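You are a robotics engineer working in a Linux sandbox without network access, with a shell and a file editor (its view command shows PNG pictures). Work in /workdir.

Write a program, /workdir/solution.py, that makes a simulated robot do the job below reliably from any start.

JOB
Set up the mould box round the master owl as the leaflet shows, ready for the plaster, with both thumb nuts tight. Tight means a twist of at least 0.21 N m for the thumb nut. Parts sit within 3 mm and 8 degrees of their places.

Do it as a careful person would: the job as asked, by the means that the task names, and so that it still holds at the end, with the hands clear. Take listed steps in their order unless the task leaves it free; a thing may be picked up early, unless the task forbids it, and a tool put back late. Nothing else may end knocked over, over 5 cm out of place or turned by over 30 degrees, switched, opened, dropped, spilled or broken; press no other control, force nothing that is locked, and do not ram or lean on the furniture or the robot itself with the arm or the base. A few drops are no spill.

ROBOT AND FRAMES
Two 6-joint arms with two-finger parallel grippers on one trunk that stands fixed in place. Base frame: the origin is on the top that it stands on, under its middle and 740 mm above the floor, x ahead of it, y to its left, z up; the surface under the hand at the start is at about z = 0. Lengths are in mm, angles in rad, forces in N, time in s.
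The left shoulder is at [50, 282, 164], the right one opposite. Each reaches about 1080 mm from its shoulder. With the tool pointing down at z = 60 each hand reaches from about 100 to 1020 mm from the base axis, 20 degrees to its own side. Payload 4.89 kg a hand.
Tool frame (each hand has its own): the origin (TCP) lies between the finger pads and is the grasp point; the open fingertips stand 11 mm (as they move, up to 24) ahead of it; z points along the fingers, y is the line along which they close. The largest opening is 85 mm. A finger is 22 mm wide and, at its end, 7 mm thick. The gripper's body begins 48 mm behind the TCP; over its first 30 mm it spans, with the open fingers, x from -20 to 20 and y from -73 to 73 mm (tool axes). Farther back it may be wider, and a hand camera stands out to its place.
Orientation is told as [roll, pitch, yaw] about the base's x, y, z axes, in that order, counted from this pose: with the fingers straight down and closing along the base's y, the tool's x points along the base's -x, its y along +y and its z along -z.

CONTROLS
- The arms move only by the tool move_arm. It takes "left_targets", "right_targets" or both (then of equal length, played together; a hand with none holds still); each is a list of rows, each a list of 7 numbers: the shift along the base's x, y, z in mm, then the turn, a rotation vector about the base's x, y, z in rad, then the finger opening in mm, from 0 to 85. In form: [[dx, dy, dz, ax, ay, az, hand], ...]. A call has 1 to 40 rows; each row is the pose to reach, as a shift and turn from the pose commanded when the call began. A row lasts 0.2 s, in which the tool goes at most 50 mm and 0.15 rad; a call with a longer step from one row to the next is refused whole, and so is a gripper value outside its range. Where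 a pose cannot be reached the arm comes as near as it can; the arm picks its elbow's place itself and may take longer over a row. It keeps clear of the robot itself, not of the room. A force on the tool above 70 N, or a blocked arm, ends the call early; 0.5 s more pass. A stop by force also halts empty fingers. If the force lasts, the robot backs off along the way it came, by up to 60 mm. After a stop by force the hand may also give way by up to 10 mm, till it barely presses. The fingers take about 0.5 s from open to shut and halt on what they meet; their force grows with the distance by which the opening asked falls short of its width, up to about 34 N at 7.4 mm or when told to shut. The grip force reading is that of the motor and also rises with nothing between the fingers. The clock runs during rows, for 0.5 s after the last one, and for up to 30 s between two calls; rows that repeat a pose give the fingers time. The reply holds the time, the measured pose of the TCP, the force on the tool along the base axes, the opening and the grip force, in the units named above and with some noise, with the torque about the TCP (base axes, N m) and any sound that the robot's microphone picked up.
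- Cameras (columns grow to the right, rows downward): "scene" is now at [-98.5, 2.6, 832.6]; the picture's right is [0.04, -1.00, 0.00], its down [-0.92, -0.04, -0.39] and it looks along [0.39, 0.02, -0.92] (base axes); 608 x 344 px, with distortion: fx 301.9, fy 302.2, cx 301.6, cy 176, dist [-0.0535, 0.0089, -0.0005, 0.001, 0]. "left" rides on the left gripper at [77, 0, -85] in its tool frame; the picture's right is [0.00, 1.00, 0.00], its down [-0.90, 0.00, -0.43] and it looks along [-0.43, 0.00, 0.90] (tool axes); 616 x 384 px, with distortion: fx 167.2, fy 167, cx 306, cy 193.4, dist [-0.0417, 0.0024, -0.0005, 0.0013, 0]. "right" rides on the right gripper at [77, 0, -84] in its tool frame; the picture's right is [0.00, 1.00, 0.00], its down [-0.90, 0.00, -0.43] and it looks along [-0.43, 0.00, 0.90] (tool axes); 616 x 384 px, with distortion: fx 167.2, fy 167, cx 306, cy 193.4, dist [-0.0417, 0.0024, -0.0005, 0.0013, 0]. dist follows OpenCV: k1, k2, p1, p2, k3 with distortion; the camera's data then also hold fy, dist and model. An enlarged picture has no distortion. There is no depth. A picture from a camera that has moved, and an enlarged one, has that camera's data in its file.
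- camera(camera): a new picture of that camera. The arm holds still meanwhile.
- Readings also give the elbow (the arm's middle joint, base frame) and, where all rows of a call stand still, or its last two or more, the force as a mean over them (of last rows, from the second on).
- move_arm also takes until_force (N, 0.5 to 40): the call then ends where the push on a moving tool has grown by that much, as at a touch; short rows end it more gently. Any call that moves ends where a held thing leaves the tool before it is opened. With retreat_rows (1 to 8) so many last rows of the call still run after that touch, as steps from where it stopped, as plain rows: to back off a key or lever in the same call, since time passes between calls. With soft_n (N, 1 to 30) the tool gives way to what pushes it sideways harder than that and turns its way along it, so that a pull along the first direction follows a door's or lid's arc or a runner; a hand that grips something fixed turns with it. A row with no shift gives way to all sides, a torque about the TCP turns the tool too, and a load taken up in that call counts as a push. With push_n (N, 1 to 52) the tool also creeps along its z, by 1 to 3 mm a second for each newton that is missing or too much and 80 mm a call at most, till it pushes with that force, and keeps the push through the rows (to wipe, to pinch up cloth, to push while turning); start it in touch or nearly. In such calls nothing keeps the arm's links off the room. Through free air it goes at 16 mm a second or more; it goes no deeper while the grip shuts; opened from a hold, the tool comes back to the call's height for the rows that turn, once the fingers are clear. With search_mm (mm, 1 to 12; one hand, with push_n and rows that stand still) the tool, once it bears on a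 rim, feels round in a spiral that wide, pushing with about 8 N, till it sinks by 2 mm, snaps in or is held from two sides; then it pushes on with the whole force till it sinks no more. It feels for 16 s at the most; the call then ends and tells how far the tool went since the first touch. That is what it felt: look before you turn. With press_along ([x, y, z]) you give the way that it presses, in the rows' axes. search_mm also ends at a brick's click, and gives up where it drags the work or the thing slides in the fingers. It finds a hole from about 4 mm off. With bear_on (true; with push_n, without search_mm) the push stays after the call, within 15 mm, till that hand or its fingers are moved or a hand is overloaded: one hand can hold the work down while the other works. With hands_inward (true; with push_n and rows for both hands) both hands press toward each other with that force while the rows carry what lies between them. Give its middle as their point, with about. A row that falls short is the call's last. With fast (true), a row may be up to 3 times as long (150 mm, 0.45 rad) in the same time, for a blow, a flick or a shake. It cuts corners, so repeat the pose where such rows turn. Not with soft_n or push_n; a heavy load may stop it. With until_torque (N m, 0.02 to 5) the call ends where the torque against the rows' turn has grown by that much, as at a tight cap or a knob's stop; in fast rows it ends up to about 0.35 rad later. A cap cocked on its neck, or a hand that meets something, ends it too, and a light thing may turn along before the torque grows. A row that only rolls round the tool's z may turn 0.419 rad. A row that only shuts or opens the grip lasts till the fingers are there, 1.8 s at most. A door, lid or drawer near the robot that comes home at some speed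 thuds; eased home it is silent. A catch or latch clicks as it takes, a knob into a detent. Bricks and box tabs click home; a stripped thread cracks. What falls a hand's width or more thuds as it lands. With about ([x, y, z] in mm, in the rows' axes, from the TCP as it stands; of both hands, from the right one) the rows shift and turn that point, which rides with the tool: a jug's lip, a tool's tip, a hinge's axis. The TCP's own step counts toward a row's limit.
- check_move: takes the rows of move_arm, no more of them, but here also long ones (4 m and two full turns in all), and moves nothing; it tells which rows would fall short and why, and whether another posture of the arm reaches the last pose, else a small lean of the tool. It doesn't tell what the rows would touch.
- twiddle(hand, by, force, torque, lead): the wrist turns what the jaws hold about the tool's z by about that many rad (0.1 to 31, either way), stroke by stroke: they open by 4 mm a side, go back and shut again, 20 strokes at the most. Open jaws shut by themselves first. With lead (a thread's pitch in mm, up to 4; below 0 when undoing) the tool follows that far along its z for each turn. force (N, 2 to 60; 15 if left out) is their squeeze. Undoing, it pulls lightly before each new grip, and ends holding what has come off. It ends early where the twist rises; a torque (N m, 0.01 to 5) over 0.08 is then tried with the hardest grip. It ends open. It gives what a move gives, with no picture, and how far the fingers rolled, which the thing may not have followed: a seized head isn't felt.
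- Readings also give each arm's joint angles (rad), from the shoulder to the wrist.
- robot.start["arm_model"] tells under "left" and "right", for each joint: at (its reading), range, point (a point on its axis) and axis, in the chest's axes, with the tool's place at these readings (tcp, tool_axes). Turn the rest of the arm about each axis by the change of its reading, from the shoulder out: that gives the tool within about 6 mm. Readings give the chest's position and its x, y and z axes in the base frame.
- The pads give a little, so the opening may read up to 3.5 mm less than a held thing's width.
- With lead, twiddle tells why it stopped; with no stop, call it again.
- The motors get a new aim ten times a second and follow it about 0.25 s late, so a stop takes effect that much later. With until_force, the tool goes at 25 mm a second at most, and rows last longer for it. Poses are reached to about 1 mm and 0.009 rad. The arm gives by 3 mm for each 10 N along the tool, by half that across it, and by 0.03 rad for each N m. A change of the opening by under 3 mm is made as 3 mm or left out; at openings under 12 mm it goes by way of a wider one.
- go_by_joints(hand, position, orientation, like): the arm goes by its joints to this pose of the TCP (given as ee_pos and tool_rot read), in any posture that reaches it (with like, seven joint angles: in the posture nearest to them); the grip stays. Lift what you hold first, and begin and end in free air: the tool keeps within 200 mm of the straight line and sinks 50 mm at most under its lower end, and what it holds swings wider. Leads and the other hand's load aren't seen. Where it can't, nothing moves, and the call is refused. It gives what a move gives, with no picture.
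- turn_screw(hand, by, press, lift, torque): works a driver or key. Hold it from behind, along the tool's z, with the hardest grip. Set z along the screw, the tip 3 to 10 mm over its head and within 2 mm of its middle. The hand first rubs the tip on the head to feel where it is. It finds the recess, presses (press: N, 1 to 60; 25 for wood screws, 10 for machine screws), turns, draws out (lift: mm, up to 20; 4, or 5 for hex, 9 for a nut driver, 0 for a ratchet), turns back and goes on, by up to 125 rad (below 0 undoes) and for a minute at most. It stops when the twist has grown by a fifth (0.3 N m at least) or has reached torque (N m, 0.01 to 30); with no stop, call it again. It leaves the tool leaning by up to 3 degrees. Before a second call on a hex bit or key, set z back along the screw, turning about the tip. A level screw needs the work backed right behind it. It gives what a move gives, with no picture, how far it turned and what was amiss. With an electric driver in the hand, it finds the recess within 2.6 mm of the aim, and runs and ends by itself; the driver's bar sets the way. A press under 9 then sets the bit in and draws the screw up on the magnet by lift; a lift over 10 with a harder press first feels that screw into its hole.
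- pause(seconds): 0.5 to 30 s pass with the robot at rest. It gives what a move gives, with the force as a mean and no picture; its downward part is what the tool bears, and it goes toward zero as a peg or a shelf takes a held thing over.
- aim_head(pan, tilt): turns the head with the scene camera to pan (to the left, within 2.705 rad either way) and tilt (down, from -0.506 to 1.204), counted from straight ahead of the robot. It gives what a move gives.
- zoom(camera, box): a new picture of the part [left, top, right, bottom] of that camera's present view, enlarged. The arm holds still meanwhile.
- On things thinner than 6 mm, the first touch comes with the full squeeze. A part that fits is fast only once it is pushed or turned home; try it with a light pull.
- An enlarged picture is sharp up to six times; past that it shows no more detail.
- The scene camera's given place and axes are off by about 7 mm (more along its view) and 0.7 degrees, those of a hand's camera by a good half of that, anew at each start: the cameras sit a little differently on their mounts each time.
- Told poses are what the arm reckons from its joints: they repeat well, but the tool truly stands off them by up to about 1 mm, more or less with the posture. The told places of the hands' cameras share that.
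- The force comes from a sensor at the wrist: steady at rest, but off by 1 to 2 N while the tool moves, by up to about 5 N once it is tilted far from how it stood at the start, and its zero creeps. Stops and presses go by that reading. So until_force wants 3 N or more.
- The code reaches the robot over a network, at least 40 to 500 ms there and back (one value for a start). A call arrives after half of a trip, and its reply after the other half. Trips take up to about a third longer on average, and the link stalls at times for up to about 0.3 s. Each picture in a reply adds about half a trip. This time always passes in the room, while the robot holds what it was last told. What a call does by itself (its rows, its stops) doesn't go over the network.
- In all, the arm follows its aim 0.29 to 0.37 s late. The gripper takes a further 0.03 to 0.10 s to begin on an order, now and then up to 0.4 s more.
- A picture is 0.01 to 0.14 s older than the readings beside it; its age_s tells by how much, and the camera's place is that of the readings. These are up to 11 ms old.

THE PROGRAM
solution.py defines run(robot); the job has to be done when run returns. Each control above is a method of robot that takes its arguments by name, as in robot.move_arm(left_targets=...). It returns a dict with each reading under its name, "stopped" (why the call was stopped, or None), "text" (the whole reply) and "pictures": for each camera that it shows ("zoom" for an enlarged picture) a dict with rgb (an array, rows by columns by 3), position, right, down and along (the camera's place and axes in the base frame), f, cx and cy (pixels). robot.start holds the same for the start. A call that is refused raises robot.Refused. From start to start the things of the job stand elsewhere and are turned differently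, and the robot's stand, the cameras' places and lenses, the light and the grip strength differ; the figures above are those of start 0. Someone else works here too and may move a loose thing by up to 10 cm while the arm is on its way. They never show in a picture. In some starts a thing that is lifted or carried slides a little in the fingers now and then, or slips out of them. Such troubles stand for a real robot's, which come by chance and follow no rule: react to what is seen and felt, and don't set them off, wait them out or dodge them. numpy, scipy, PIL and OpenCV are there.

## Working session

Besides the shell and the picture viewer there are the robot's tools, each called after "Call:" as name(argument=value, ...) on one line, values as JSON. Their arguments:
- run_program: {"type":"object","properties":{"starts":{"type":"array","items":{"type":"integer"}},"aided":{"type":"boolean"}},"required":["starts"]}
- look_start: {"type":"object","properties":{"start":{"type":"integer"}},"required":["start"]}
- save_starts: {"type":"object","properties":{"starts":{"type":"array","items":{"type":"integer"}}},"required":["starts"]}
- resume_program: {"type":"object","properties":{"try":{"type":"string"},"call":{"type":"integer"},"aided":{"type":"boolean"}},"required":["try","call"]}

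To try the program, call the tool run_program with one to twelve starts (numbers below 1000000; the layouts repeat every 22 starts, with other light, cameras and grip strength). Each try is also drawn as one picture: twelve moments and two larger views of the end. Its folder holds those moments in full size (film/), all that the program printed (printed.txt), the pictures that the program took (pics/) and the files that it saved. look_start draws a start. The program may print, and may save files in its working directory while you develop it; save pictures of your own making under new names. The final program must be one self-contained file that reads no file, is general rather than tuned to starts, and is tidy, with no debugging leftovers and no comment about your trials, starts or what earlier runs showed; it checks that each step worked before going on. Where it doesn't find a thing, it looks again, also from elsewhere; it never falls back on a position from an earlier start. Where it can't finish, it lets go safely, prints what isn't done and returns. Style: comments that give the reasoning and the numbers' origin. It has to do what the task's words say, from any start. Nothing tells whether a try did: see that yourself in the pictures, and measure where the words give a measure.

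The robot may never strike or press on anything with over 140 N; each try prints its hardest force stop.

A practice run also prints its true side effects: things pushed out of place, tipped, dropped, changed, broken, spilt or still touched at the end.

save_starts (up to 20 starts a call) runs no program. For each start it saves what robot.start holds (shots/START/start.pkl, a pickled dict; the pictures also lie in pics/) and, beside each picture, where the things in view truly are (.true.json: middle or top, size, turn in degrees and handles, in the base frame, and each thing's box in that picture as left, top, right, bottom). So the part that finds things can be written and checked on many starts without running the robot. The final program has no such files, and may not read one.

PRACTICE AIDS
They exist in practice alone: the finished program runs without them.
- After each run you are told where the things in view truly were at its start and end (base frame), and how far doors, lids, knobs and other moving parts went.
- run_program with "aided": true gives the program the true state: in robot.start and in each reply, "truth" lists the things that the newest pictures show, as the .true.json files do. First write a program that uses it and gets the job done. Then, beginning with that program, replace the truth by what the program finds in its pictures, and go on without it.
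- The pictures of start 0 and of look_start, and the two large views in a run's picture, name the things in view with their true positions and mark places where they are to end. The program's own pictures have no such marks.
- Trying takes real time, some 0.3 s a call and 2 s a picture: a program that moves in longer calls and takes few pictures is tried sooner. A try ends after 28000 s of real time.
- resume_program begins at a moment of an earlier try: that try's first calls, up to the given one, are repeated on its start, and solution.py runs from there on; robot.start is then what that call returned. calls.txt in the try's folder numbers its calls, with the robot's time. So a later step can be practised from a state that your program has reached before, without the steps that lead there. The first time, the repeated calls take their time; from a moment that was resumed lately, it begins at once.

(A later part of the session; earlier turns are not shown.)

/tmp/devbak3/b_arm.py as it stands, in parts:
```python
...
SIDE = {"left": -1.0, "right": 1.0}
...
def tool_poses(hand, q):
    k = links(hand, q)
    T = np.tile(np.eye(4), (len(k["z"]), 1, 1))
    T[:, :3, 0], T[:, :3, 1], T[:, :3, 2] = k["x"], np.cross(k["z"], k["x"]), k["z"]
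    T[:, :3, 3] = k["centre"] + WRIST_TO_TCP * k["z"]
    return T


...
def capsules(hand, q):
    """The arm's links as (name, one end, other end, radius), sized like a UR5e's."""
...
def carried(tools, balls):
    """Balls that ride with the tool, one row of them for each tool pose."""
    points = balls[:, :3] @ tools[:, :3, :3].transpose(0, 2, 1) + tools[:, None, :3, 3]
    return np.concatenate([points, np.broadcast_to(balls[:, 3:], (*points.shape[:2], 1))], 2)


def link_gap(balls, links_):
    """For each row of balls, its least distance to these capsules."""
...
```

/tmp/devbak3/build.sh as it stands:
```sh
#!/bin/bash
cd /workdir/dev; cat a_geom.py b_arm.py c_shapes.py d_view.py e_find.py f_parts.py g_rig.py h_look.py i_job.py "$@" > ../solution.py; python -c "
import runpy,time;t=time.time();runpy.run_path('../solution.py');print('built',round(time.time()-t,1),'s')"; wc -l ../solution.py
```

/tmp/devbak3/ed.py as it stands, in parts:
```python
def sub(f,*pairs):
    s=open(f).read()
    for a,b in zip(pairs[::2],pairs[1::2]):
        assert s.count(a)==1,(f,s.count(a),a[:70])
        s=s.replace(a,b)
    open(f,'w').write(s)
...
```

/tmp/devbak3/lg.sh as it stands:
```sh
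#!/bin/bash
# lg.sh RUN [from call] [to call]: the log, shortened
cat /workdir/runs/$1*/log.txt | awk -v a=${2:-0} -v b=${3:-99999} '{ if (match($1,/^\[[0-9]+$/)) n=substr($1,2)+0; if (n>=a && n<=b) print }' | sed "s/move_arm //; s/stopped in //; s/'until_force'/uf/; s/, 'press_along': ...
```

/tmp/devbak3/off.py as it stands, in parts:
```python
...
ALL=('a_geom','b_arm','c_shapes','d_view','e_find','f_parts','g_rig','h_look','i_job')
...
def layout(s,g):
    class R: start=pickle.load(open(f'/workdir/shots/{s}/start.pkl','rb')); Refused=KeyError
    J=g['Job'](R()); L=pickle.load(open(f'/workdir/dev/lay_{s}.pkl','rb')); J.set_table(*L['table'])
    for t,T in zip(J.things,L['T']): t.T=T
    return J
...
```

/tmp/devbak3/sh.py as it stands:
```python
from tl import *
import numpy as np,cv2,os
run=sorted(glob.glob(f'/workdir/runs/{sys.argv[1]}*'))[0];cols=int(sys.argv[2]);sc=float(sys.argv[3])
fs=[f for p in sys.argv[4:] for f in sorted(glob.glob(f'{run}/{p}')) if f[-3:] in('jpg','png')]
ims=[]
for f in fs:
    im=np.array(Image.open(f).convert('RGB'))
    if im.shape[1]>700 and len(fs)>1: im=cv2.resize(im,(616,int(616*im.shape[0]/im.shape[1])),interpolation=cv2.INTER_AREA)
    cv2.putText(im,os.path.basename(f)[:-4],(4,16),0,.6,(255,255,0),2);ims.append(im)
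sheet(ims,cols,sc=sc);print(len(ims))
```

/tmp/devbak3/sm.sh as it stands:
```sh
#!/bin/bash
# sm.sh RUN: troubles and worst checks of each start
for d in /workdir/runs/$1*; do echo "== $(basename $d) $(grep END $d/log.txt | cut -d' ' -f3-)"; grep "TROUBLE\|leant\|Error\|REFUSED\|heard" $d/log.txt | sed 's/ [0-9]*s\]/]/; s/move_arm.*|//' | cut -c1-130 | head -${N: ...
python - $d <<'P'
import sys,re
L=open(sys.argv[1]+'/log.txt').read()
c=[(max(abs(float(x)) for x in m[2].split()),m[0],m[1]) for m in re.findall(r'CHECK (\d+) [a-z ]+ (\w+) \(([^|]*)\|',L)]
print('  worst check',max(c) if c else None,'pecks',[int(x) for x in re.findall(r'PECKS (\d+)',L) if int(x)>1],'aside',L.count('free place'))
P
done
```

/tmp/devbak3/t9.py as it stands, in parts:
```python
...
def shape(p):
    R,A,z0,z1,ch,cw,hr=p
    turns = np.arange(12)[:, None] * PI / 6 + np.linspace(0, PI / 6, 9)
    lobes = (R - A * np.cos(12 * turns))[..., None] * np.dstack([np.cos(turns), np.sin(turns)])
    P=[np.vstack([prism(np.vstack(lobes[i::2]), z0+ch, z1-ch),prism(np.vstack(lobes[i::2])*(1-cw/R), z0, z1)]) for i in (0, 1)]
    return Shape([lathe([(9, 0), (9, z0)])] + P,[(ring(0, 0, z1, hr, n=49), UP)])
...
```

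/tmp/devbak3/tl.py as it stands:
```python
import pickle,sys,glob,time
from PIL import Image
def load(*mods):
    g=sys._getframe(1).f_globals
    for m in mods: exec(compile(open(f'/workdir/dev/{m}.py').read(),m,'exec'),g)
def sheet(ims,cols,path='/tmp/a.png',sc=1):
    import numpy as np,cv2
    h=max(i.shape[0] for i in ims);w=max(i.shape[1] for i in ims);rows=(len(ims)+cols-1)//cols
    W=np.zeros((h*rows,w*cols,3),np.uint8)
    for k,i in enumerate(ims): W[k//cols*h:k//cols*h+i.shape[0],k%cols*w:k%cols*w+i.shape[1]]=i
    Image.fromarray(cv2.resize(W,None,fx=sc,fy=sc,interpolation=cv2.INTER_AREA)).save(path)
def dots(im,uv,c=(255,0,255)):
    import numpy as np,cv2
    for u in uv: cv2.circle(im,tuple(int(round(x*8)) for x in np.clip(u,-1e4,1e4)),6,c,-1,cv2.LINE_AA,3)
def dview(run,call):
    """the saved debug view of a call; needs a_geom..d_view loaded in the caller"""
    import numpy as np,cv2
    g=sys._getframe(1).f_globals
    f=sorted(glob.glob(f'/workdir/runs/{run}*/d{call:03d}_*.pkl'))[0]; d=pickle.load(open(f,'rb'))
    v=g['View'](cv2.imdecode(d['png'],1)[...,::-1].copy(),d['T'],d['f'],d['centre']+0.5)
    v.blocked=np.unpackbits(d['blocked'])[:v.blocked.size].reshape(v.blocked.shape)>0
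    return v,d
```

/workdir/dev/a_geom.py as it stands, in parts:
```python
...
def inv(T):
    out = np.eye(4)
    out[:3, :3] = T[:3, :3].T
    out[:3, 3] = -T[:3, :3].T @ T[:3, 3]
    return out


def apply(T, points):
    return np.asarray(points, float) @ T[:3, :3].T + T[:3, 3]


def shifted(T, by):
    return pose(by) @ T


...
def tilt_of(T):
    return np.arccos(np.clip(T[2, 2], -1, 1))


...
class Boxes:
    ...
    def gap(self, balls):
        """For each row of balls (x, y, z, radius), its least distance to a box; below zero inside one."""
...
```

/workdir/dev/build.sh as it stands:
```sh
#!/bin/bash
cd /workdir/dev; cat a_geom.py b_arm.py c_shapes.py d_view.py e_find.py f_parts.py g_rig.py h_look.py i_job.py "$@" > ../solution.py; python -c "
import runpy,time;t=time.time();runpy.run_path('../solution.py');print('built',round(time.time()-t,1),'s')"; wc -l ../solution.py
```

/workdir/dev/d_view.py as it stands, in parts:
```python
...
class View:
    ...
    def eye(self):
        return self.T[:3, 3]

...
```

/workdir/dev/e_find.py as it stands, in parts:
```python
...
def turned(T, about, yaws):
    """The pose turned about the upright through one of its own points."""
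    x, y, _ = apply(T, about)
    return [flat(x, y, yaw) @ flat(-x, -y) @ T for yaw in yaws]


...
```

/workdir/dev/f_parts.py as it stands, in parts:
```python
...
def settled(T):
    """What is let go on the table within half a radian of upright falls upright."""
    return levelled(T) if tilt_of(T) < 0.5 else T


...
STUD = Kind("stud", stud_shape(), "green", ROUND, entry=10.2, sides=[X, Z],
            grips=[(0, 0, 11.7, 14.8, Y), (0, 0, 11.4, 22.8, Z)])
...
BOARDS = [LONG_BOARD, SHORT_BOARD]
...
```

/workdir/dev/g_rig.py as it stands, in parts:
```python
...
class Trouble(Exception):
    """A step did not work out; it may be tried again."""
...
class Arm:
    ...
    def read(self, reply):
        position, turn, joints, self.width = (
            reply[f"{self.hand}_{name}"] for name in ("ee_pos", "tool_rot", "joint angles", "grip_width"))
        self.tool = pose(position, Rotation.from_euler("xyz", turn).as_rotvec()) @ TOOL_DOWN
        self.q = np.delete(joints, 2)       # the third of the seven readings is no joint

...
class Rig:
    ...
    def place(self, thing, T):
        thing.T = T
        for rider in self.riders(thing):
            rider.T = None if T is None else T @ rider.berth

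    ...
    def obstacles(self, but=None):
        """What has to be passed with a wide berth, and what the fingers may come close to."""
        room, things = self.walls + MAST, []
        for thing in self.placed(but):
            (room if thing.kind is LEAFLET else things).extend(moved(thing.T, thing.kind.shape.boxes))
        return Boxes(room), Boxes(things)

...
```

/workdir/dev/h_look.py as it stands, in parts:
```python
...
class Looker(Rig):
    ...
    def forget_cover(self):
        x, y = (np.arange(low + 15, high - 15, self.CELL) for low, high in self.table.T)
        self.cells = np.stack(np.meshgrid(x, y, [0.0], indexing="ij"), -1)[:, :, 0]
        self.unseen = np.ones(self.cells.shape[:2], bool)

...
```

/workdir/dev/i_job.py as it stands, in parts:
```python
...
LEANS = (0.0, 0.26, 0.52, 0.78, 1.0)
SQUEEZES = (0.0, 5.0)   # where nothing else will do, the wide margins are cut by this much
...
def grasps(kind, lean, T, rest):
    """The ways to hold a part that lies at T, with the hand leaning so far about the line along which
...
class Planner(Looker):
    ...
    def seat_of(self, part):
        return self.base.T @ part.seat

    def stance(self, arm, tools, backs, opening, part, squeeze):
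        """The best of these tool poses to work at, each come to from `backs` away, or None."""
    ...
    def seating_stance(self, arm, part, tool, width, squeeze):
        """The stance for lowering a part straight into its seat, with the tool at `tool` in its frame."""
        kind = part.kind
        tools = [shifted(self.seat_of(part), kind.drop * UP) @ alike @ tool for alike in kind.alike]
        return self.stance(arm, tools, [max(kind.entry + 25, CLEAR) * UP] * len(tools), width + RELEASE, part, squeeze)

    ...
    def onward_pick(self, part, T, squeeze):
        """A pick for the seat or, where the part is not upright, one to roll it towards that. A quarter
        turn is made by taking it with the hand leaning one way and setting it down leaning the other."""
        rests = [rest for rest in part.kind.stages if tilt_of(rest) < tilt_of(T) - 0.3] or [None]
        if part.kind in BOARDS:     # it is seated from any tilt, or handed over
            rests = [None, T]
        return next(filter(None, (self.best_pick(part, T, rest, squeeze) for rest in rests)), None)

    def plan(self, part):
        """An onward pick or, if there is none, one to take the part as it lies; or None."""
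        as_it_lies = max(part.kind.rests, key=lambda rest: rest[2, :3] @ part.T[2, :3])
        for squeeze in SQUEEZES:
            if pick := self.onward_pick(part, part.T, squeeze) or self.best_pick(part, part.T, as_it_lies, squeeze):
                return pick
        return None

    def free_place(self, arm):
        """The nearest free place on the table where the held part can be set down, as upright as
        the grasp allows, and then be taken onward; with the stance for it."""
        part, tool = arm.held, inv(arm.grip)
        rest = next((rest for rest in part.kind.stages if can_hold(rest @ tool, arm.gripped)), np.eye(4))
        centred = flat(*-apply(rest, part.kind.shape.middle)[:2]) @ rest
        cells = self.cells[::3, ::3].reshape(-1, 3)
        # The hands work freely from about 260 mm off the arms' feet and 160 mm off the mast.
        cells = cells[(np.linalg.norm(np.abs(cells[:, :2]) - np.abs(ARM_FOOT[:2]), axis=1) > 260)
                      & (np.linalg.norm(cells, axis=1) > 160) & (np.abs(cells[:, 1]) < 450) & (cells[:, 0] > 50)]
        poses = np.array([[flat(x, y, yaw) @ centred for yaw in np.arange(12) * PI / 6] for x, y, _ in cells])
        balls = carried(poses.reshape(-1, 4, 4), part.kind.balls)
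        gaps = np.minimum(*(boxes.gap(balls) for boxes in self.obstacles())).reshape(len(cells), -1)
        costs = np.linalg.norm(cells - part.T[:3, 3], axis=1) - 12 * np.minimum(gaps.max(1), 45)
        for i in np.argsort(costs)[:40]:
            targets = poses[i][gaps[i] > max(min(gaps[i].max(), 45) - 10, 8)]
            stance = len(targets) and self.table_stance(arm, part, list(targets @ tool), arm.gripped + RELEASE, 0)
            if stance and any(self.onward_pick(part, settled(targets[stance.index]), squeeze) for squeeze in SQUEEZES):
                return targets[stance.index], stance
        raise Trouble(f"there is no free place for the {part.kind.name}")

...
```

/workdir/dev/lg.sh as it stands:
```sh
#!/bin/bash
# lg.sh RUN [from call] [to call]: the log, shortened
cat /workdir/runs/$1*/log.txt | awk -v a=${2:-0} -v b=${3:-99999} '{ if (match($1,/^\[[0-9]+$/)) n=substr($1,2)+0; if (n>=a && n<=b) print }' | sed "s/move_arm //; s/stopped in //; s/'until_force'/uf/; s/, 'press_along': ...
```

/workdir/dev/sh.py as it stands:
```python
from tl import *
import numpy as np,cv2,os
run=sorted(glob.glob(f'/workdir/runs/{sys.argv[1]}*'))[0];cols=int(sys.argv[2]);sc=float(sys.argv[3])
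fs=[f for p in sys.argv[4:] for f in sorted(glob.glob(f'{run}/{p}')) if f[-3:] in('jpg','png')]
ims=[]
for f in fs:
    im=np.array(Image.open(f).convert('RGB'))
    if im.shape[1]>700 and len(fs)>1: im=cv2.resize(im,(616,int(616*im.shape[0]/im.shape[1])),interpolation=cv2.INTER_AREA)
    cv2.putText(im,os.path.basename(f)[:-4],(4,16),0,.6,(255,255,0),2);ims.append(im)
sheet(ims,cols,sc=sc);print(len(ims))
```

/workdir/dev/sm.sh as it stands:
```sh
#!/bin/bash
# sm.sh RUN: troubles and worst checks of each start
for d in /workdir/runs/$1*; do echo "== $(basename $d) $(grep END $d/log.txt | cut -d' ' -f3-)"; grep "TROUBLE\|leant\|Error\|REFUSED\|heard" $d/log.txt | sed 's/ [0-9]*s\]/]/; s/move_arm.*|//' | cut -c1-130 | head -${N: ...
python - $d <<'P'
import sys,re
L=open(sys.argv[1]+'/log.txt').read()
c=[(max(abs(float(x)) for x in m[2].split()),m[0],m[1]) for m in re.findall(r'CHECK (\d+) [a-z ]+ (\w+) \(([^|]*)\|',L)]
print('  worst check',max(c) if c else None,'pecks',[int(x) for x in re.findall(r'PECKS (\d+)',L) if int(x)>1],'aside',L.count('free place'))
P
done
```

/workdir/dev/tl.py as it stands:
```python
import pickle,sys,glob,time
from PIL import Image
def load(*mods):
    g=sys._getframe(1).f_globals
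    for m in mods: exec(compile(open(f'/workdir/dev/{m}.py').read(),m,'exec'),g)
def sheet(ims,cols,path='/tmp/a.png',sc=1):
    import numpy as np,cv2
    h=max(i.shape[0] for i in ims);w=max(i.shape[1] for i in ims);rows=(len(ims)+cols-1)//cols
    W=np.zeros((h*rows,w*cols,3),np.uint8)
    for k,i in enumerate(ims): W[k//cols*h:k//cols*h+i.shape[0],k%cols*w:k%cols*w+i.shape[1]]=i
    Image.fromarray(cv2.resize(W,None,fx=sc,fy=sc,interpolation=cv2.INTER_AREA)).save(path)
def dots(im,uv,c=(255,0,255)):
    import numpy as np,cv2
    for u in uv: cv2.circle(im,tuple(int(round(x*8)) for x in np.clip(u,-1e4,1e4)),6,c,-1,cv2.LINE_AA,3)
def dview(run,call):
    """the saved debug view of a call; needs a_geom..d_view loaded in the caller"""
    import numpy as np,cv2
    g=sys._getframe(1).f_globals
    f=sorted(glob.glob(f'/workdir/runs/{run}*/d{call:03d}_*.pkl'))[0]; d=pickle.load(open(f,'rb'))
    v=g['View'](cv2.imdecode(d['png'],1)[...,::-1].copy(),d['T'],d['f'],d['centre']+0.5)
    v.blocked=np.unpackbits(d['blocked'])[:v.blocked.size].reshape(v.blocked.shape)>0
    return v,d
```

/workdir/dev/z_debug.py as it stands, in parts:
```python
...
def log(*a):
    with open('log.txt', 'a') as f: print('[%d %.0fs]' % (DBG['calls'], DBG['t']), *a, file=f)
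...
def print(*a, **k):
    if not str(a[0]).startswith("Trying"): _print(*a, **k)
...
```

```bash
cd /workdir/dev; cp -r bak4 bak5 2>/dev/null; cp [a-i]_*.py bak5/; sed -i 's/for i in np.argsort(costs)\[:40\]:/for i in np.argsort(costs):/' i_job.py; grep -n "np.argsort(costs)" *.py | head
cat > cov3.py <<'E'
# tipped parts up to 10 cm from their start places: is there always a chain of picks to the seat?
from off import *
load(*ALL)
rng=np.random.default_rng(int(sys.argv[2])); n_ok=n_all=0
for s in eval(sys.argv[1]):
    J=layout(s,globals()); J.forget_cover(); t0=time.time(); out=[]
    for n,part in enumerate(J.parts):
        if part.T is not None and part.kind not in BOARDS:
          T0=part.T
          for rep in range(2 if part.kind is STUD else 1):
            k=1 if part.kind is STUD else rng.integers(0,len(part.kind.rests)); rest=part.kind.rests[k]
            for _ in range(50):
                w=rng.uniform(0,7); d=rng.uniform(30,100)
                part.T=turned(shifted(rest,apply(T0,part.kind.shape.middle)*(1,1,0)-apply(rest,part.kind.shape.middle)*(1,1,0)+(d*np.cos(w),d*np.sin(w),0)),part.kind.shape.middle,[rng.uniform(0,7)])[0]
                B=carried(part.T[None],part.kind.balls); feet=[l for h in SIDE for l in capsules(h,np.zeros(6))[:1]]
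                if min(*(b.gap(B)[0] for b in J.obstacles(part)),link_gap(B,feet)[0])>5 and part.T[0,3]>-90: break
            word=''; where=part.T[:2,3].copy(); t1=time.process_time()
            try:
                for step in range(6):
                    p=J.plan(part)
                    if p is None: raise Trouble('no plan')
                    word+=p.arm.hand[0].upper()+'%d'%round(np.arccos(min(-p.stance.tool[2,2],1))/.26)
                    if p.to_seat: break
                    a=p.arm; a.held,a.grip,a.gripped=part,shifted(inv(p.grasp.tool),(rng.normal(0,.5),0,rng.normal(0,.5))),p.grasp.width; part.T=tool_poses(a.hand,p.stance.q)[0]@a.grip
                    try: T,st=J.free_place(a)
                    finally: a.held=None
                    part.T=settled(T); word+='>%d '%round(tilt_of(T)/1.57)
                else: word+='LOOP'
            except Trouble as e: word+='FAIL(%s %d %d)'%(str(e)[:11],*where)
            n_all+=1; ok='FAIL' not in word and 'LOOP' not in word; n_ok+=ok
            if not ok or time.process_time()-t1>8: out.append('%s%d:%s %.0fs'%(part.kind.name[:4],k,word,time.process_time()-t1))
        part.T=J.seat_of(part)
    print(s,' | '.join(out),'%.0fs'%(time.time()-t0),n_ok,'/',n_all,flush=True)
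E
export OMP_NUM_THREADS=1 OPENBLAS_NUM_THREADS=1; (timeout 560 python cov3.py 'range(0,6)' 1 > /tmp/c1.txt 2>&1 & timeout 560 python cov3.py 'range(6,12)' 2 > /tmp/c2.txt 2>&1; wait); cat /tmp/c1.txt /tmp/c2.txt
```

```text
h_look.py:167:            for j in np.argsort(costs):
i_job.py:177:        for i in np.argsort(costs):
0 claw3:FAIL(no plan 126 -333) 10s 37s 15 / 16
1  22s 31 / 32
2 stud1:R0>1 R0>1 R0>1 R0>1 R0>1 R0>1 LOOP 8s 25s 46 / 48
3  18s 61 / 63
4 clay0:L2>0 L0 8s 39s 76 / 78
5  24s 92 / 94
6  38s 15 / 15
7  16s 29 / 29
8 stud1:R2>1 R0>1 R0>1 R0>1 R0>1 R0>1 LOOP 16s | stud1:R2>1 R2>0 R0 11s 57s 40 / 41
9  26s 55 / 56
10  27s 68 / 69
11  15s 83 / 84
```

```bash
cd /workdir/dev; cat ed.py; cat > /tmp/p.py <<'E'
from ed import sub
sub('i_job.py','''    def plan(self, part):
''','''    def squeezes_for(self, part):
        """The squeezes worth trying: setting a part down elsewhere does not help if its seat is the tight place."""
        kind = part.kind
        ways = [grasp for lean in LEANS if lean <= kind.lean for grasp in grasps(kind, lean, np.eye(4), None)]
        roomy = any(self.seating_stance(arm, part, grasp.tool, grasp.width, 0)
                    for grasp in ways for arm in self.arms.values())
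        return SQUEEZES if roomy else SQUEEZES[1:]

    def plan(self, part):
''')
sub('i_job.py','''        for squeeze in SQUEEZES:
            if pick := self.onward_pick''','''        for squeeze in self.squeezes_for(part):
            if pick := self.onward_pick''')
sub('i_job.py','''        for i in np.argsort(costs):
''','''        for squeeze, i in itertools.product(self.squeezes_for(part), np.argsort(costs)):
''')
sub('i_job.py','''            if stance and any(self.onward_pick(part, settled(targets[stance.index]), squeeze) for squeeze in SQUEEZES):
''','''            if stance and self.onward_pick(part, settled(targets[stance.index]), squeeze):
''')
E
PYTHONPATH=.:$PYTHONPATH python /tmp/p.py
export OMP_NUM_THREADS=1 OPENBLAS_NUM_THREADS=1; (timeout 560 python cov3.py 'list(range(0,6))*2' 1 > /tmp/c1.txt 2>&1 & timeout 560 python cov3.py 'list(range(6,12))*2' 2 > /tmp/c2.txt 2>&1; wait); cat /tmp/c1.txt /tmp/c2.txt
```

```text
def sub(f,*pairs):
    s=open(f).read()
    for a,b in zip(pairs[::2],pairs[1::2]):
        assert s.count(a)==1,(f,s.count(a),a[:70])
        s=s.replace(a,b)
    open(f,'w').write(s)
def between(f,a,b,new):
    s=open(f).read(); i=s.index(a); j=s.index(b,i) if b else len(s)
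    open(f,'w').write(s[:i]+new+s[j:])
0 claw3:FAIL(no plan 126 -333) 10s 33s 15 / 16
1  22s 31 / 32
2  24s 47 / 48
3  24s 62 / 63
4 clay2:L2FAIL(there is no 224 -246) 5s 31s 76 / 78
5  39s 92 / 94
0 owl0:FAIL(no plan 405 -28) 4s | stud1:R1>1 L2>0 R0 8s 37s 107 / 110
1  27s 123 / 126
2 clay0:R2>0 L0 10s 29s 139 / 142
3  18s 154 / 157
4  28s 169 / 172
5 stud1:FAIL(no plan 549 -231) 7s 37s 184 / 188
6  30s 15 / 15
7  16s 29 / 29
8 stud1:R2>1 R2>0 R0 11s 29s 41 / 41
9  16s 56 / 56
10  20s 69 / 69
11  20s 84 / 84
6  22s 99 / 99
7  16s 113 / 113
8  24s 125 / 125
9  18s 140 / 140
10 thum1:FAIL(no plan 138 355) 3s 27s 152 / 153
11  21s 167 / 168
```

```bash
cd /workdir/dev; cat > /tmp/f3.py <<'E'
from off import *
for run,pat in (('043_start55','d17*_sight_stud'),('043_start55','d18*_sight_stud')):
  for f in sorted(glob.glob(f'/workdir/runs/{run}/{pat}.pkl')):
    D=pickle.load(open(f,'rb')); i=D['focus'][0]; T=D['things'][i][1]
    print(f[-22:],None if T is None else (T[:3,3],T[:3,2]),[(h,a[0][:3,3],a[0][:3,0]) for h,a in D['arms'].items() if a[0][2,3]<150])
E
PYTHONPATH=.:$PYTHONPATH python /tmp/f3.py; grep -H "fingers closed\|did not get down" ../runs/0[2-4]*/log.txt | cut -c9-120; grep -A12 -B4 "fingers closed" ../runs/042_start50/log.txt | cut -c1-200
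```

```text
55/d170_sight_stud.pkl (array([ 305.3 , -371.55,   -0.  ]), array([0., 0., 1.])) [('left', array([ 304.2, -370.8,  106.4]), array([ 0.91, -0.41,  0.  ]))]
55/d179_sight_stud.pkl None [('left', array([ 305.2, -371.6,  107.2]), array([ 1.  ,  0.08, -0.  ]))]
55/d189_sight_stud.pkl (array([ 373.94, -401.13,    7.4 ]), array([-0.93,  0.38, -0.  ])) [('left', array([ 320.3, -378.9,   89.8]), array([-0.8 ,  0.33, -0.49]))]
020_start6/log.txt:[429 528s] TROUBLE the fingers closed to 0.0 mm on the thumb nut
021_start24/log.txt:[96 106s] TROUBLE the hand did not get down to the clay half
021_start27/log.txt:[119 129s] TROUBLE the fingers closed to 0.0 mm on the owl
022_start30/log.txt:[114 175s] TROUBLE the hand did not get down to the clay half
026_start30/log.txt:[228 352s] TROUBLE the fingers closed to 0.0 mm on the stud
026_start32/log.txt:[102 147s] TROUBLE the hand did not get down to the clay half
026_start33/log.txt:[89 151s] TROUBLE the fingers closed to 0.0 mm on the clay half
027_start28/log.txt:[397 532s] TROUBLE the fingers closed to 0.0 mm on the short board
027_start28/log.txt:[416 585s] TROUBLE the fingers closed to 0.0 mm on the short board
029_start28/log.txt:[459 680s] TROUBLE the fingers closed to 0.0 mm on the short board
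032_start28/log.txt:[403 572s] TROUBLE the hand did not get down to the long board
033_start31/log.txt:[344 470s] TROUBLE the hand did not get down to the long board
042_start50/log.txt:[289 440s] TROUBLE the fingers closed to 0.0 mm on the stud
043_start53/log.txt:[100 129s] TROUBLE the hand did not get down to the clay half
043_start54/log.txt:[75 76s] TROUBLE the fingers closed to 0.0 mm on the clay half
043_start55/log.txt:[175 255s] TROUBLE the fingers closed to 0.0 mm on the stud
[281 428s] plan 0.2s 6 stud [454. -29.  -0.] ('right', 'lean', 0.0, 'open', 30.8, 'park', [-0.05, 1.6], 'seat', 'down', array([ 0.,  0., -1.]))
[284 432s]   sight stud (1.45 2.23 0.00 | 0 0 3)[ 0. -0. -1.] q 0.93
[284 432s] plan 0.2s 6 stud [456. -27.  -0.] ('right', 'lean', 0.0, 'open', 30.8, 'park', [-0.05, 1.6], 'seat', 'down', array([ 0., -0., -1.]))
[287 438s]      move_arm {'until_force': 5} z 36.60 F [2.0, -1.0, 0.1] M [0.13, 0.28, 0.01] w 30.5 | 
[289 440s] TROUBLE the fingers closed to 0.0 mm on the stud
[290 443s]      move_arm {'until_force': 15} z 85.90 F [0.4, -0.7, -1.2] M [0.1, 0.05, -0.02] w 30.8 | 
[290 443s] plan 0.2s 6 stud [456. -27.  -0.] ('right', 'lean', 0.0, 'open', 30.8, 'park', [-0.05, 1.6], 'seat', 'down', array([ 0., -0., -1.]))
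[293 446s]   sight stud (46.50 -37.37 -0.00 | -0 -0 -0)[-0.  0. -1.] q 0.47
[293 446s] plan 0.1s 6 stud [498. -69.  -0.] ('right', 'lean', 0.0, 'open', 30.8, 'park', [-0.05, 1.6], 'seat', 'down', array([-0.,  0., -1.]))
[296 449s]   sight stud (16.28 -10.32 7.40 | -1860 607 1860)[ 1. -0.  0.] q 0.90
[296 449s] plan 0.1s 6 stud [513. -81.   7.] ('right', 'lean', 0.78, 'open', 23.8, 'park', [-0.05, 1.6], 'ASIDE', 'down', array([ 1., -0.,  0.]))
[301 458s]   sight stud (0.00 0.00 -0.76 | 4 0 0)[ 1. -0.  0.] q 0.86
[301 458s] plan 0.1s 6 stud [513. -82.   7.] ('right', 'lean', 0.78, 'open', 23.8, 'park', [-0.05, 1.6], 'ASIDE', 'down', array([ 1., -0.,  0.]))
[304 464s]      move_arm {'until_force': 5} z 28.30 F [1.1, -1.6, 2.1] M [0.26, 0.3, 0.02] w 24.1 | 
[305 465s]   grip 14.3 26.8 [0.7, -2.4, 1.9]
[306 467s] free place 0.3s [461.57 -24.5    0.  ]
[309 473s]   held (-0.19 -0.59 0.03 | 2 5 1) e 0.82 w 14.3 off seat (-93.65 -157.68 21.28 | -3 8 0)
```

```bash
cd /workdir/dev; cat > /tmp/f3.py <<'E'
from off import *
for run,lo,hi in (('042_start50',280,302),('026_start30',220,245),('020_start6',420,445),('021_start27',110,135)):
  for f in sorted(glob.glob(f'/workdir/runs/{run}/d*_sight_*.pkl')):
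    n=int(f.split('/')[-1][1:4])
    if not lo<=n<=hi: continue
    D=pickle.load(open(f,'rb')); i=D['focus'][0]; T=D['things'][i][1]
    print(run,f.split('/')[-1],None if T is None else (T[:3,3],T[:3,2]),[(h,a[0][:3,3],a[0][:3,0]) for h,a in D['arms'].items() if a[0][2,3]<150])
E
PYTHONPATH=.:$PYTHONPATH python /tmp/f3.py; W=170 ./lg.sh 026_start30 220 245; grep -h "  grip 1[2-6]" ../runs/04[1-3]*/log.txt | awk '{print $4,$5}' | sort | uniq -c | sort -k2n | head -70
```

```text
042_start50 d284_sight_stud.pkl (array([456.  , -26.53,  -0.  ]), array([ 0., -0.,  1.])) [('right', array([454.2, -28.5, 106.9]), array([-0.99,  0.12, -0.  ]))]
042_start50 d293_sight_stud.pkl (array([497.84, -69.05,  -0.  ]), array([-0.,  0.,  1.])) [('right', array([456.6, -27.2, 107.4]), array([-0.92, -0.39,  0.  ]))]
042_start50 d296_sight_stud.pkl (array([512.8, -81.2,   7.4]), array([-0.73,  0.68, -0.  ])) [('right', array([497.8, -69.1, 106.3]), array([-0.99,  0.11,  0.  ]))]
042_start50 d301_sight_stud.pkl (array([513.35, -81.71,   7.4 ]), array([-0.73,  0.68, -0.  ])) [('right', array([457. , -29.6,  76.7]), array([ 0.52, -0.48,  0.7 ]))]
026_start30 d223_sight_stud.pkl (array([415.3,  -3.2,  -0. ]), array([0., 0., 1.])) [('right', array([417.3,  -1.8, 106.4]), array([-1.  ,  0.01,  0.  ]))]
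026_start30 d232_sight_stud.pkl None [('right', array([415.3,  -3.1, 106.4]), array([-0.86,  0.51, -0.  ]))]
026_start30 d238_sight_stud.pkl (array([436.54, 107.07,   7.4 ]), array([-0.12, -0.99, -0.  ])) [('right', array([428.2,  49.6,  89.6]), array([-0.12, -0.86, -0.5 ]))]
020_start6 d424_sight_thumb_nut.pkl (array([195.63, 143.68,  -0.  ]), array([0., 0., 1.])) [('right', array([196.6, 143.1, 100.8]), array([-0.94, -0.35,  0.  ]))]
020_start6 d433_sight_thumb_nut.pkl None [('right', array([195.8, 144. , 100.7]), array([-0.95, -0.32, -0.01]))]
020_start6 d439_sight_thumb_nut.pkl (array([118.05, 124.92,   0.  ]), array([-0.,  0.,  1.])) [('right', array([117.8, 125.2, 101.1]), array([-0.98,  0.19, -0.  ]))]
021_start27 d114_sight_owl.pkl (array([ 265.53, -227.05,   -0.  ]), array([0., 0., 1.])) [('right', array([ 272.2, -222.6,  103.1]), array([-0.96, -0.29,  0.  ]))]
021_start27 d123_sight_owl.pkl None [('right', array([ 274.5, -224.8,  103.1]), array([-0.96, -0.29, -0.  ]))]
021_start27 d129_sight_owl.pkl (array([ 329.35, -209.51,   -0.  ]), array([0., 0., 1.])) [('right', array([ 337.8, -207. ,  102.2]), array([-0.96, -0.29, -0.  ]))]
[220 338s] CHECK 5 stud True (-0.17 -0.27 1.06 | -0 -2 -0) e 0.99
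[220 338s] plan 0.2s 6 stud [417. -3. -0.] ('right', 'lean', 0.0, 'open', 30.8, 'park', [-0.2, 1.6], 'seat', 'down', array([ 0., -0., -1.]))
[223 342s] sight stud (-1.71 -0.67 -0.00 | -0 0 -13)[ 0. 0. -1.] q 0.95
[223 342s] plan 0.2s 6 stud [415. -3. -0.] ('right', 'lean', 0.0, 'open', 30.8, 'park', [-0.2, 1.6], 'seat', 'down', array([ 0., 0., -1.]))
[226 348s] {uf: 5} z 36.50 F [0.6, 0.2, 0.6] M [-0.03, 0.09, -0.02] w 30.4 | 
[228 352s] TROUBLE the fingers closed to 0.0 mm on the stud
[229 355s] {uf: 15} z 86.50 F [0.2, 0.2, -0.4] M [-0.04, 0.03, 0.0] w 30.8 | 
[229 355s] plan 0.2s 6 stud [415. -3. -0.] ('right', 'lean', 0.0, 'open', 30.8, 'park', [-0.2, 1.6], 'seat', 'down', array([ 0., 0., -1.]))
[232 357s] sight stud LOST q 0.00
[232 357s] look_at [415.3 -3.2 -0. ]
[235 360s] survey 0.3s found [('stud', 437, 107)] missing []
[235 360s] plan 0.1s 6 stud [437. 107. 7.] ('right', 'lean', 0.52, 'open', 30.8, 'park', [-0.2, 1.6], 'ASIDE', 'down', array([ 1., -0., 0.]))
[238 366s] sight stud (-0.00 -0.18 0.05 | -31 0 -0)[ 1. -0. 0.] q 0.81
[238 366s] plan 0.1s 6 stud [437. 107. 7.] ('right', 'lean', 0.52, 'open', 30.8, 'park', [-0.2, 1.6], 'ASIDE', 'down', array([ 1., -0., 0.]))
[241 373s] {uf: 5} z 29.00 F [1.0, 1.1, -0.4] M [-0.12, 0.09, 0.05] w 31.2 | 
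[242 374s] grip 14.4 30.9 [0.3, 1.0, -0.7]
[243 376s] free place 0.4s [422.2 37.63 0. ]
      1 14.3 26.6
      1 14.3 26.8
      1 14.3 27.0
      1 14.3 42.0
      1 14.3 42.2
      1 14.3 44.5
      1 14.3 44.6
      1 14.3 44.8
      1 14.3 45.0
      2 14.3 26.9
      2 14.3 41.8
      2 14.3 44.0
      1 14.4 26.1
      1 14.4 26.6
      1 14.4 27.0
      1 14.4 27.3
      1 14.4 29.4
      1 14.4 29.5
      1 14.4 29.8
      1 14.4 30.2
      1 14.4 30.4
      1 14.4 30.6
      1 14.4 31.0
      1 14.4 36.2
      1 14.4 37.6
      1 14.4 37.9
      1 14.4 39.4
      1 14.4 39.5
      1 14.4 40.0
      1 14.4 40.4
      1 14.4 41.3
      2 14.4 25.6
      2 14.4 35.9
      3 14.4 26.9
      1 14.5 41.6
      1 14.5 41.7
      1 14.5 42.0
      1 14.7 26.4
      1 14.7 26.7
      1 14.7 26.8
      1 14.7 26.9
      1 14.7 43.7
      1 14.7 43.8
      1 14.8 25.5
      1 14.8 25.9
      1 14.8 26.5
      1 14.8 26.7
      1 14.8 26.9
      1 14.8 27.3
      1 14.8 29.6
      1 14.8 29.8
      1 14.8 30.8
      1 14.8 36.0
      1 14.8 38.0
      1 14.8 38.1
      1 14.8 39.6
      1 14.8 41.9
      2 14.8 27.2
      2 14.8 29.7
```

```bash
cd /workdir/runs; for d in 026_* 04[1-3]_*; do python - $d <<'P'
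import sys,re
L=open(sys.argv[1]+'/log.txt').read().split('\n'); ev=[]
for l in L:
    m=re.match(r'\[(\d+) \d+s\]\s+sight ([a-z ]+) (LOST|\(([^|]*)\|)',l)
    if m:
        if m[3]=='LOST': ev.append(f'{m[1]}:{m[2]} LOST')
        else:
            d=sum(float(x)**2 for x in m[4].split())**.5
            if d>15: ev.append(f'{m[1]}:{m[2]} {d:.0f}')
    if 'TROUBLE' in l and 'free' not in l: ev.append('!'+l.split('TROUBLE ')[1][4:26])
print(sys.argv[1],ev)
P
done
```

```text
026_start23 []
026_start27 ['!long board does not go']
026_start28 ['!base was not seen wher', '!short board slipped ou', '!and can look there', '!and can look there', '!and can look there', '!and can look there', '!and can look there', '!and can look there', '!found: rack', '443:short board LOST', '!and can look there', '!and can look there', '!and can look there', '!and can look there', '!and can look there', '!and can look there', '!found: short board', '!and can look there', '!and can look there', '!and can look there', '!and can look there', '!found: short board', '!and can look there', '!and can look there', '!and can look there', '!and can look there', '!and can look there', '!and can look there', '!found: short board', '!and can look there', '!and can look there', '!and can look there', '!and can look there', '!found: short board', '!and can look there', '!and can look there', '!and can look there', '!and can look there', '!and can look there', '!found: short board', '!and can look there', '!and can look there', '!and can look there', '!and can look there', '!found: short board', '!and can look there', '!and can look there', '!and can look there', '!and can look there', '!and can look there', '!found: short board', '!and can look there', '!and can look there', '!and can look there', '!and can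 look there', '!and can look there', '!found: short board', '!and can look there', '!and can look there', '!and can look there', '!found: short board', '!and can look there', '!and can look there', '!and can look there', '!found: short board', '!and can look there', '!and can look there', '!and can look there', '!and can look there', '!and can look there', '!and can look there', '!found: short board', '!and can look there', '!and can look there', '!and can look there', '!and can look there', '!found: short board', '!and can look there', '!and can look there', '!and can look there', '!and can look there', '!found: short board', '!short board could not ']
026_start30 ['!fingers closed to 0.0 ', '232:stud LOST']
026_start31 []
026_start32 ['!hand did not get down ', '108:clay half 63']
026_start33 ['!fingers closed to 0.0 ', '97:clay half 85', '!owl slipped out of the']
026_start7 []
041_start44 ['114:owl LOST', '!owl slipped out of the']
041_start45 []
041_start46 ['!owl slipped out of the', '!right arm would come t']
041_start47 []
041_start50 ['!base was not seen wher', '!stud slipped out of th', '!thumb nut does not go ']
041_start51 ['!base was not seen wher', '!base was not seen wher', '!base was not seen wher', '!base was not seen wher', '!base was not seen wher', '!base was not seen wher', '!base was not seen wher']
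042_start48 []
042_start49 []
042_start50 ['!fingers closed to 0.0 ', '293:stud 60', '296:stud 21', '!thumb nut is not in it', '!thumb nut does not go ']
042_start51 []
043_start52 []
043_start53 ['!hand did not get down ', '106:clay half 78']
043_start54 ['!fingers closed to 0.0 ', '81:clay half LOST']
043_start55 ['!fingers closed to 0.0 ', '179:stud LOST', '!stud could not be seat']
043_start66 ['!short board slipped ou']
043_start67 []
```

```bash
cd /workdir/dev; awk 'length>120' [a-i]_*.py; ./build.sh z_debug.py
```

```text
built 0.6 s
2305 ../solution.py
```

Call:
run_program(starts=[55,68,69,70], aided=true)

```text
start 55: the program ran to its end; ended at 1005 s after 457 calls; force stops 0; side effects: none; picture: runs/044_start55/film.png
truly, at the start (base frame, mm): mould base middle [208.0, 81.0, 57.0], turned 175.0 degrees; long mould board middle [409.0, 298.0, 41.0], turned -91.0 degrees; short mould board middle [317.0, 300.0, 37.0], turned -91.0 degrees; long mould board middle [455.0, 297.0, 41.0], turned -91.0 degrees; short mould board middle [363.0, 299.0, 37.0], turned -91.0 degrees; clay bed half middle [93.0, -268.0, 8.0], turned 85.0 degrees; clay bed half middle [308.0, -126.0, 8.0], turned -87.0 degrees; master owl middle [540.0, -173.0, 19.0], turned -180.0 degrees; pouring plug middle [227.0, -347.0, 13.0], turned -161.0 degrees; register stud middle [395.0, -12.0, 12.0], turned -135.0 degrees; register stud middle [487.0, -25.0, 12.0], turned 114.0 degrees; register stud middle [313.0, -295.0, 12.0], turned 45.0 degrees; register stud middle [305.0, -372.0, 12.0], turned -86.0 degrees; clamp claw middle [237.0, -252.0, 9.0], turned 32.0 degrees; clamp claw middle [67.0, -90.0, 9.0], turned -166.0 degrees; thumb nut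 middle [464.0, 149.0, 9.0], turned -111.0 degrees
truly, at the end (base frame, mm): mould base middle [207.0, 81.0, 57.0], turned 174.0 degrees; long mould board middle [212.0, 131.0, 49.0], turned -5.0 degrees; short mould board middle [281.0, 75.0, 53.0], turned 85.0 degrees; long mould board middle [202.0, 32.0, 49.0], turned 175.0 degrees; short mould board middle [133.0, 88.0, 53.0], turned -95.0 degrees; clay bed half middle [209.0, 104.0, 30.0], turned 175.0 degrees; clay bed half middle [205.0, 59.0, 30.0], turned 174.0 degrees; master owl middle [220.0, 80.0, 41.0], turned 174.0 degrees; pouring plug middle [157.0, 87.0, 35.0], turned 175.0 degrees; register stud middle [154.0, 54.0, 40.0], turned -139.0 degrees; register stud middle [160.0, 119.0, 40.0], turned 10.0 degrees; register stud middle [257.0, 43.0, 40.0], turned 138.0 degrees; register stud middle [264.0, 109.0, 40.0], turned -61.0 degrees; clamp claw middle [118.0, 89.0, 87.0], turned 174.0 degrees; clamp claw middle [296.0, 73.0, 87.0], turned -6.0 degrees; thumb nut middle [110.0, 91.0, 104.0], turned 151.0 degrees
The mould box is set up, with both thumb nuts tight.
[457] END 1004 s xxxxxxxxxxxxxxxx

start 68: the program ran to its end; ended at 12 s after 13 calls; force stops 0; side effects: none; picture: runs/044_start68/film.png
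truly, at the start (base frame, mm): mould base middle [312.0, -56.0, 57.0], turned -106.0 degrees; long mould board middle [300.0, 219.0, 41.0], turned -75.0 degrees; short mould board middle [211.0, 195.0, 37.0], turned -75.0 degrees; long mould board middle [344.0, 231.0, 41.0], turned -75.0 degrees; short mould board middle [255.0, 207.0, 37.0], turned -75.0 degrees; clay bed half middle [247.0, -370.0, 8.0], turned -179.0 degrees; clay bed half middle [38.0, -216.0, 8.0], turned 67.0 degrees; master owl middle [362.0, -250.0, 19.0], turned -90.0 degrees; pouring plug middle [343.0, -551.0, 13.0], turned -39.0 degrees; register stud middle [196.0, -225.0, 12.0], turned 31.0 degrees; register stud middle [281.0, -283.0, 12.0], turned 160.0 degrees; register stud middle [325.0, -424.0, 12.0], turned -20.0 degrees; register stud middle [544.0, -415.0, 12.0], turned 170.0 degrees; clamp claw middle [376.0, -372.0, 9.0], turned -149.0 degrees; clamp claw middle [395.0, -464.0, 9.0], turned -92.0 degrees; thumb nut middle [415.0, 142.0, 9.0], turned -109.0 degrees
truly, at the end (base frame, mm): mould base middle [312.0, -56.0, 57.0], turned -106.0 degrees; long mould board middle [300.0, 219.0, 41.0], turned -75.0 degrees; short mould board middle [211.0, 195.0, 37.0], turned -75.0 degrees; long mould board middle [344.0, 231.0, 41.0], turned -75.0 degrees; short mould board middle [255.0, 207.0, 37.0], turned -75.0 degrees; clay bed half middle [247.0, -370.0, 8.0], turned -179.0 degrees; clay bed half middle [38.0, -216.0, 8.0], turned 67.0 degrees; master owl middle [362.0, -250.0, 19.0], turned -90.0 degrees; pouring plug middle [343.0, -551.0, 13.0], turned -39.0 degrees; register stud middle [196.0, -225.0, 12.0], turned 31.0 degrees; register stud middle [281.0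, -283.0, 12.0], turned 160.0 degrees; register stud middle [325.0, -424.0, 12.0], turned -20.0 degrees; register stud middle [544.0, -415.0, 12.0], turned 170.0 degrees; clamp claw middle [376.0, -372.0, 9.0], turned -149.0 degrees; clamp claw middle [395.0, -464.0, 9.0], turned -92.0 degrees; thumb nut middle [415.0, 142.0, 9.0], turned -109.0 degrees
Stopped: the left hand did not see the base.
Not in place: clay half, clay half, owl, plug, stud, stud, stud, stud, long board, long board, short board, short board, claw, claw, thumb nut, thumb nut.
[13] END 12 s ................

start 69: the program ran to its end; ended at 976 s after 448 calls; force stops 0; side effects: none; picture: runs/044_start69/film.png
truly, at the start (base frame, mm): mould base middle [340.0, 30.0, 57.0], turned -87.0 degrees; long mould board middle [321.0, 330.0, 41.0], turned -70.0 degrees; short mould board middle [235.0, 298.0, 37.0], turned -70.0 degrees; long mould board middle [364.0, 346.0, 41.0], turned -70.0 degrees; short mould board middle [278.0, 314.0, 37.0], turned -70.0 degrees; clay bed half middle [117.0, -96.0, 8.0], turned -80.0 degrees; clay bed half middle [283.0, -200.0, 8.0], turned -79.0 degrees; master owl middle [363.0, -187.0, 19.0], turned -77.0 degrees; pouring plug middle [205.0, -210.0, 13.0], turned 123.0 degrees; register stud middle [212.0, -56.0, 12.0], turned 43.0 degrees; register stud middle [221.0, -260.0, 12.0], turned 94.0 degrees; register stud middle [382.0, -407.0, 12.0], turned 175.0 degrees; register stud middle [364.0, -309.0, 12.0], turned 152.0 degrees; clamp claw middle [488.0, -342.0, 9.0], turned 49.0 degrees; clamp claw middle [238.0, -319.0, 9.0], turned 92.0 degrees; thumb nut middle [195.0, 163.0, 9.0], turned 110.0 degrees
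truly, at the end (base frame, mm): mould base middle [340.0, 30.0, 57.0], turned -87.0 degrees; long mould board middle [290.0, 27.0, 49.0], turned -87.0 degrees; short mould board middle [336.0, 104.0, 53.0], turned 3.0 degrees; long mould board middle [390.0, 32.0, 49.0], turned -87.0 degrees; short mould board middle [343.0, -44.0, 53.0], turned -177.0 degrees; clay bed half middle [317.0, 29.0, 30.0], turned -87.0 degrees; clay bed half middle [362.0, 31.0, 30.0], turned -87.0 degrees; master owl middle [340.0, 43.0, 41.0], turned -87.0 degrees; pouring plug middle [342.0, -20.0, 35.0], turned -87.0 degrees; register stud middle [375.0, -19.0, 40.0], turned 81.0 degrees; register stud middle [370.0, 85.0, 40.0], turned -119.0 degrees; register stud middle [303.0, 83.0, 40.0], turned -153.0 degrees; register stud middle [310.0, -21.0, 40.0], turned -171.0 degrees; clamp claw middle [345.0, -59.0, 87.0], turned -87.0 degrees; clamp claw middle [336.0, 119.0, 87.0], turned 93.0 degrees; thumb nut middle [344.0, -68.0, 104.0], turned 71.0 degrees
The mould box is set up, with both thumb nuts tight.
[448] END 976 s xxxxxxxxxxxxxxxx

start 70: the program ran to its end; ended at 776 s after 464 calls; force stops 0; side effects: none; picture: runs/044_start70/film.png
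truly, at the start (base frame, mm): mould base middle [271.0, 27.0, 57.0], turned -84.0 degrees; long mould board middle [269.0, 279.0, 41.0], turned -65.0 degrees; short mould board middle [186.0, 240.0, 37.0], turned -65.0 degrees; long mould board middle [311.0, 298.0, 41.0], turned -65.0 degrees; short mould board middle [228.0, 260.0, 37.0], turned -65.0 degrees; clay bed half middle [95.0, -136.0, 8.0], turned -38.0 degrees; clay bed half middle [232.0, -296.0, 8.0], turned -99.0 degrees; master owl middle [292.0, -161.0, 19.0], turned -108.0 degrees; pouring plug middle [312.0, -304.0, 13.0], turned -91.0 degrees; register stud middle [466.0, -289.0, 12.0], turned 25.0 degrees; register stud middle [362.0, -128.0, 12.0], turned -143.0 degrees; register stud middle [212.0, -163.0, 12.0], turned -89.0 degrees; register stud middle [567.0, -252.0, 12.0], turned -155.0 degrees; clamp claw middle [231.0, -453.0, 9.0], turned -170.0 degrees; thumb nut middle [86.0, 63.0, 9.0], turned 47.0 degrees; thumb nut middle [-12.0, 237.0, 9.0], turned -18.0 degrees
truly, at the end (base frame, mm): mould base middle [270.0, 27.0, 57.0], turned -84.0 degrees; long mould board middle [221.0, 21.0, 49.0], turned -85.0 degrees; short mould board middle [264.0, 100.0, 53.0], turned 6.0 degrees; long mould board middle [320.0, 31.0, 49.0], turned -85.0 degrees; short mould board middle [277.0, -47.0, 53.0], turned -174.0 degrees; clay bed half middle [248.0, 25.0, 30.0], turned -85.0 degrees; clay bed half middle [293.0, 29.0, 30.0], turned -84.0 degrees; master owl middle [270.0, 38.0, 41.0], turned -84.0 degrees; pouring plug middle [276.0, -23.0, 35.0], turned -84.0 degrees; register stud middle [233.0, 77.0, 40.0], turned 86.0 degrees; register stud middle [309.0, -20.0, 40.0],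 turned -137.0 degrees; register stud middle [298.0, 84.0, 40.0], turned -158.0 degrees; clamp claw middle [261.0, 114.0, 87.0], turned 95.0 degrees; clamp claw middle [280.0, -62.0, 87.0], turned -85.0 degrees; thumb nut middle [69.0, 157.0, 9.0], turned 52.0 degrees; board rack middle [248.0, 269.0, 9.0], turned -65.0 degrees
Stopped: the thumb nut could not be seated.
Not in place: thumb nut.
[464] END 776 s xxxxxxxxxxxxxxx.
```

```bash
cd /workdir/dev; W=250 ./lg.sh 044_start68; ls ../runs/044_start68; python sh.py 044_start68 1 0.9 'd*survey.jpg'; echo; N=30 ./sm.sh 044_start70
```

```text
[11 1s] survey 3.4s found 17 missing ['clay half', 'plug']
[11 1s] TROUBLE the left hand did not see the base
[11 1s] TROUBLE the left hand did not see the base
[11 1s] TROUBLE the left hand did not see the base
[13 12s] END 12 s ................
calls.txt
d011_survey.jpg
film
film.png
log.txt
pics
printed.txt
solution.py
1

== 044_start70 END 776 s xxxxxxxxxxxxxxx.
[58] TROUBLE the views of the base do not agree
[463] TROUBLE no free way was found
[464] TROUBLE no free way was found
[464] TROUBLE no free way was found
[464] TROUBLE no free way was found
[464] TROUBLE no free way was found
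[464] TROUBLE no free way was found
[464] TROUBLE no free way was found
[464] TROUBLE no free way was found
[464] TROUBLE no free way was found
[464] TROUBLE no free way was found
[464] TROUBLE no free way was found
[464] TROUBLE no free way was found
[464] TROUBLE no free way was found
[464] TROUBLE the thumb nut could not be seated
[464] TROUBLE no free way was found
  worst check (1.47, '2', 'True') pecks [] aside 3
```

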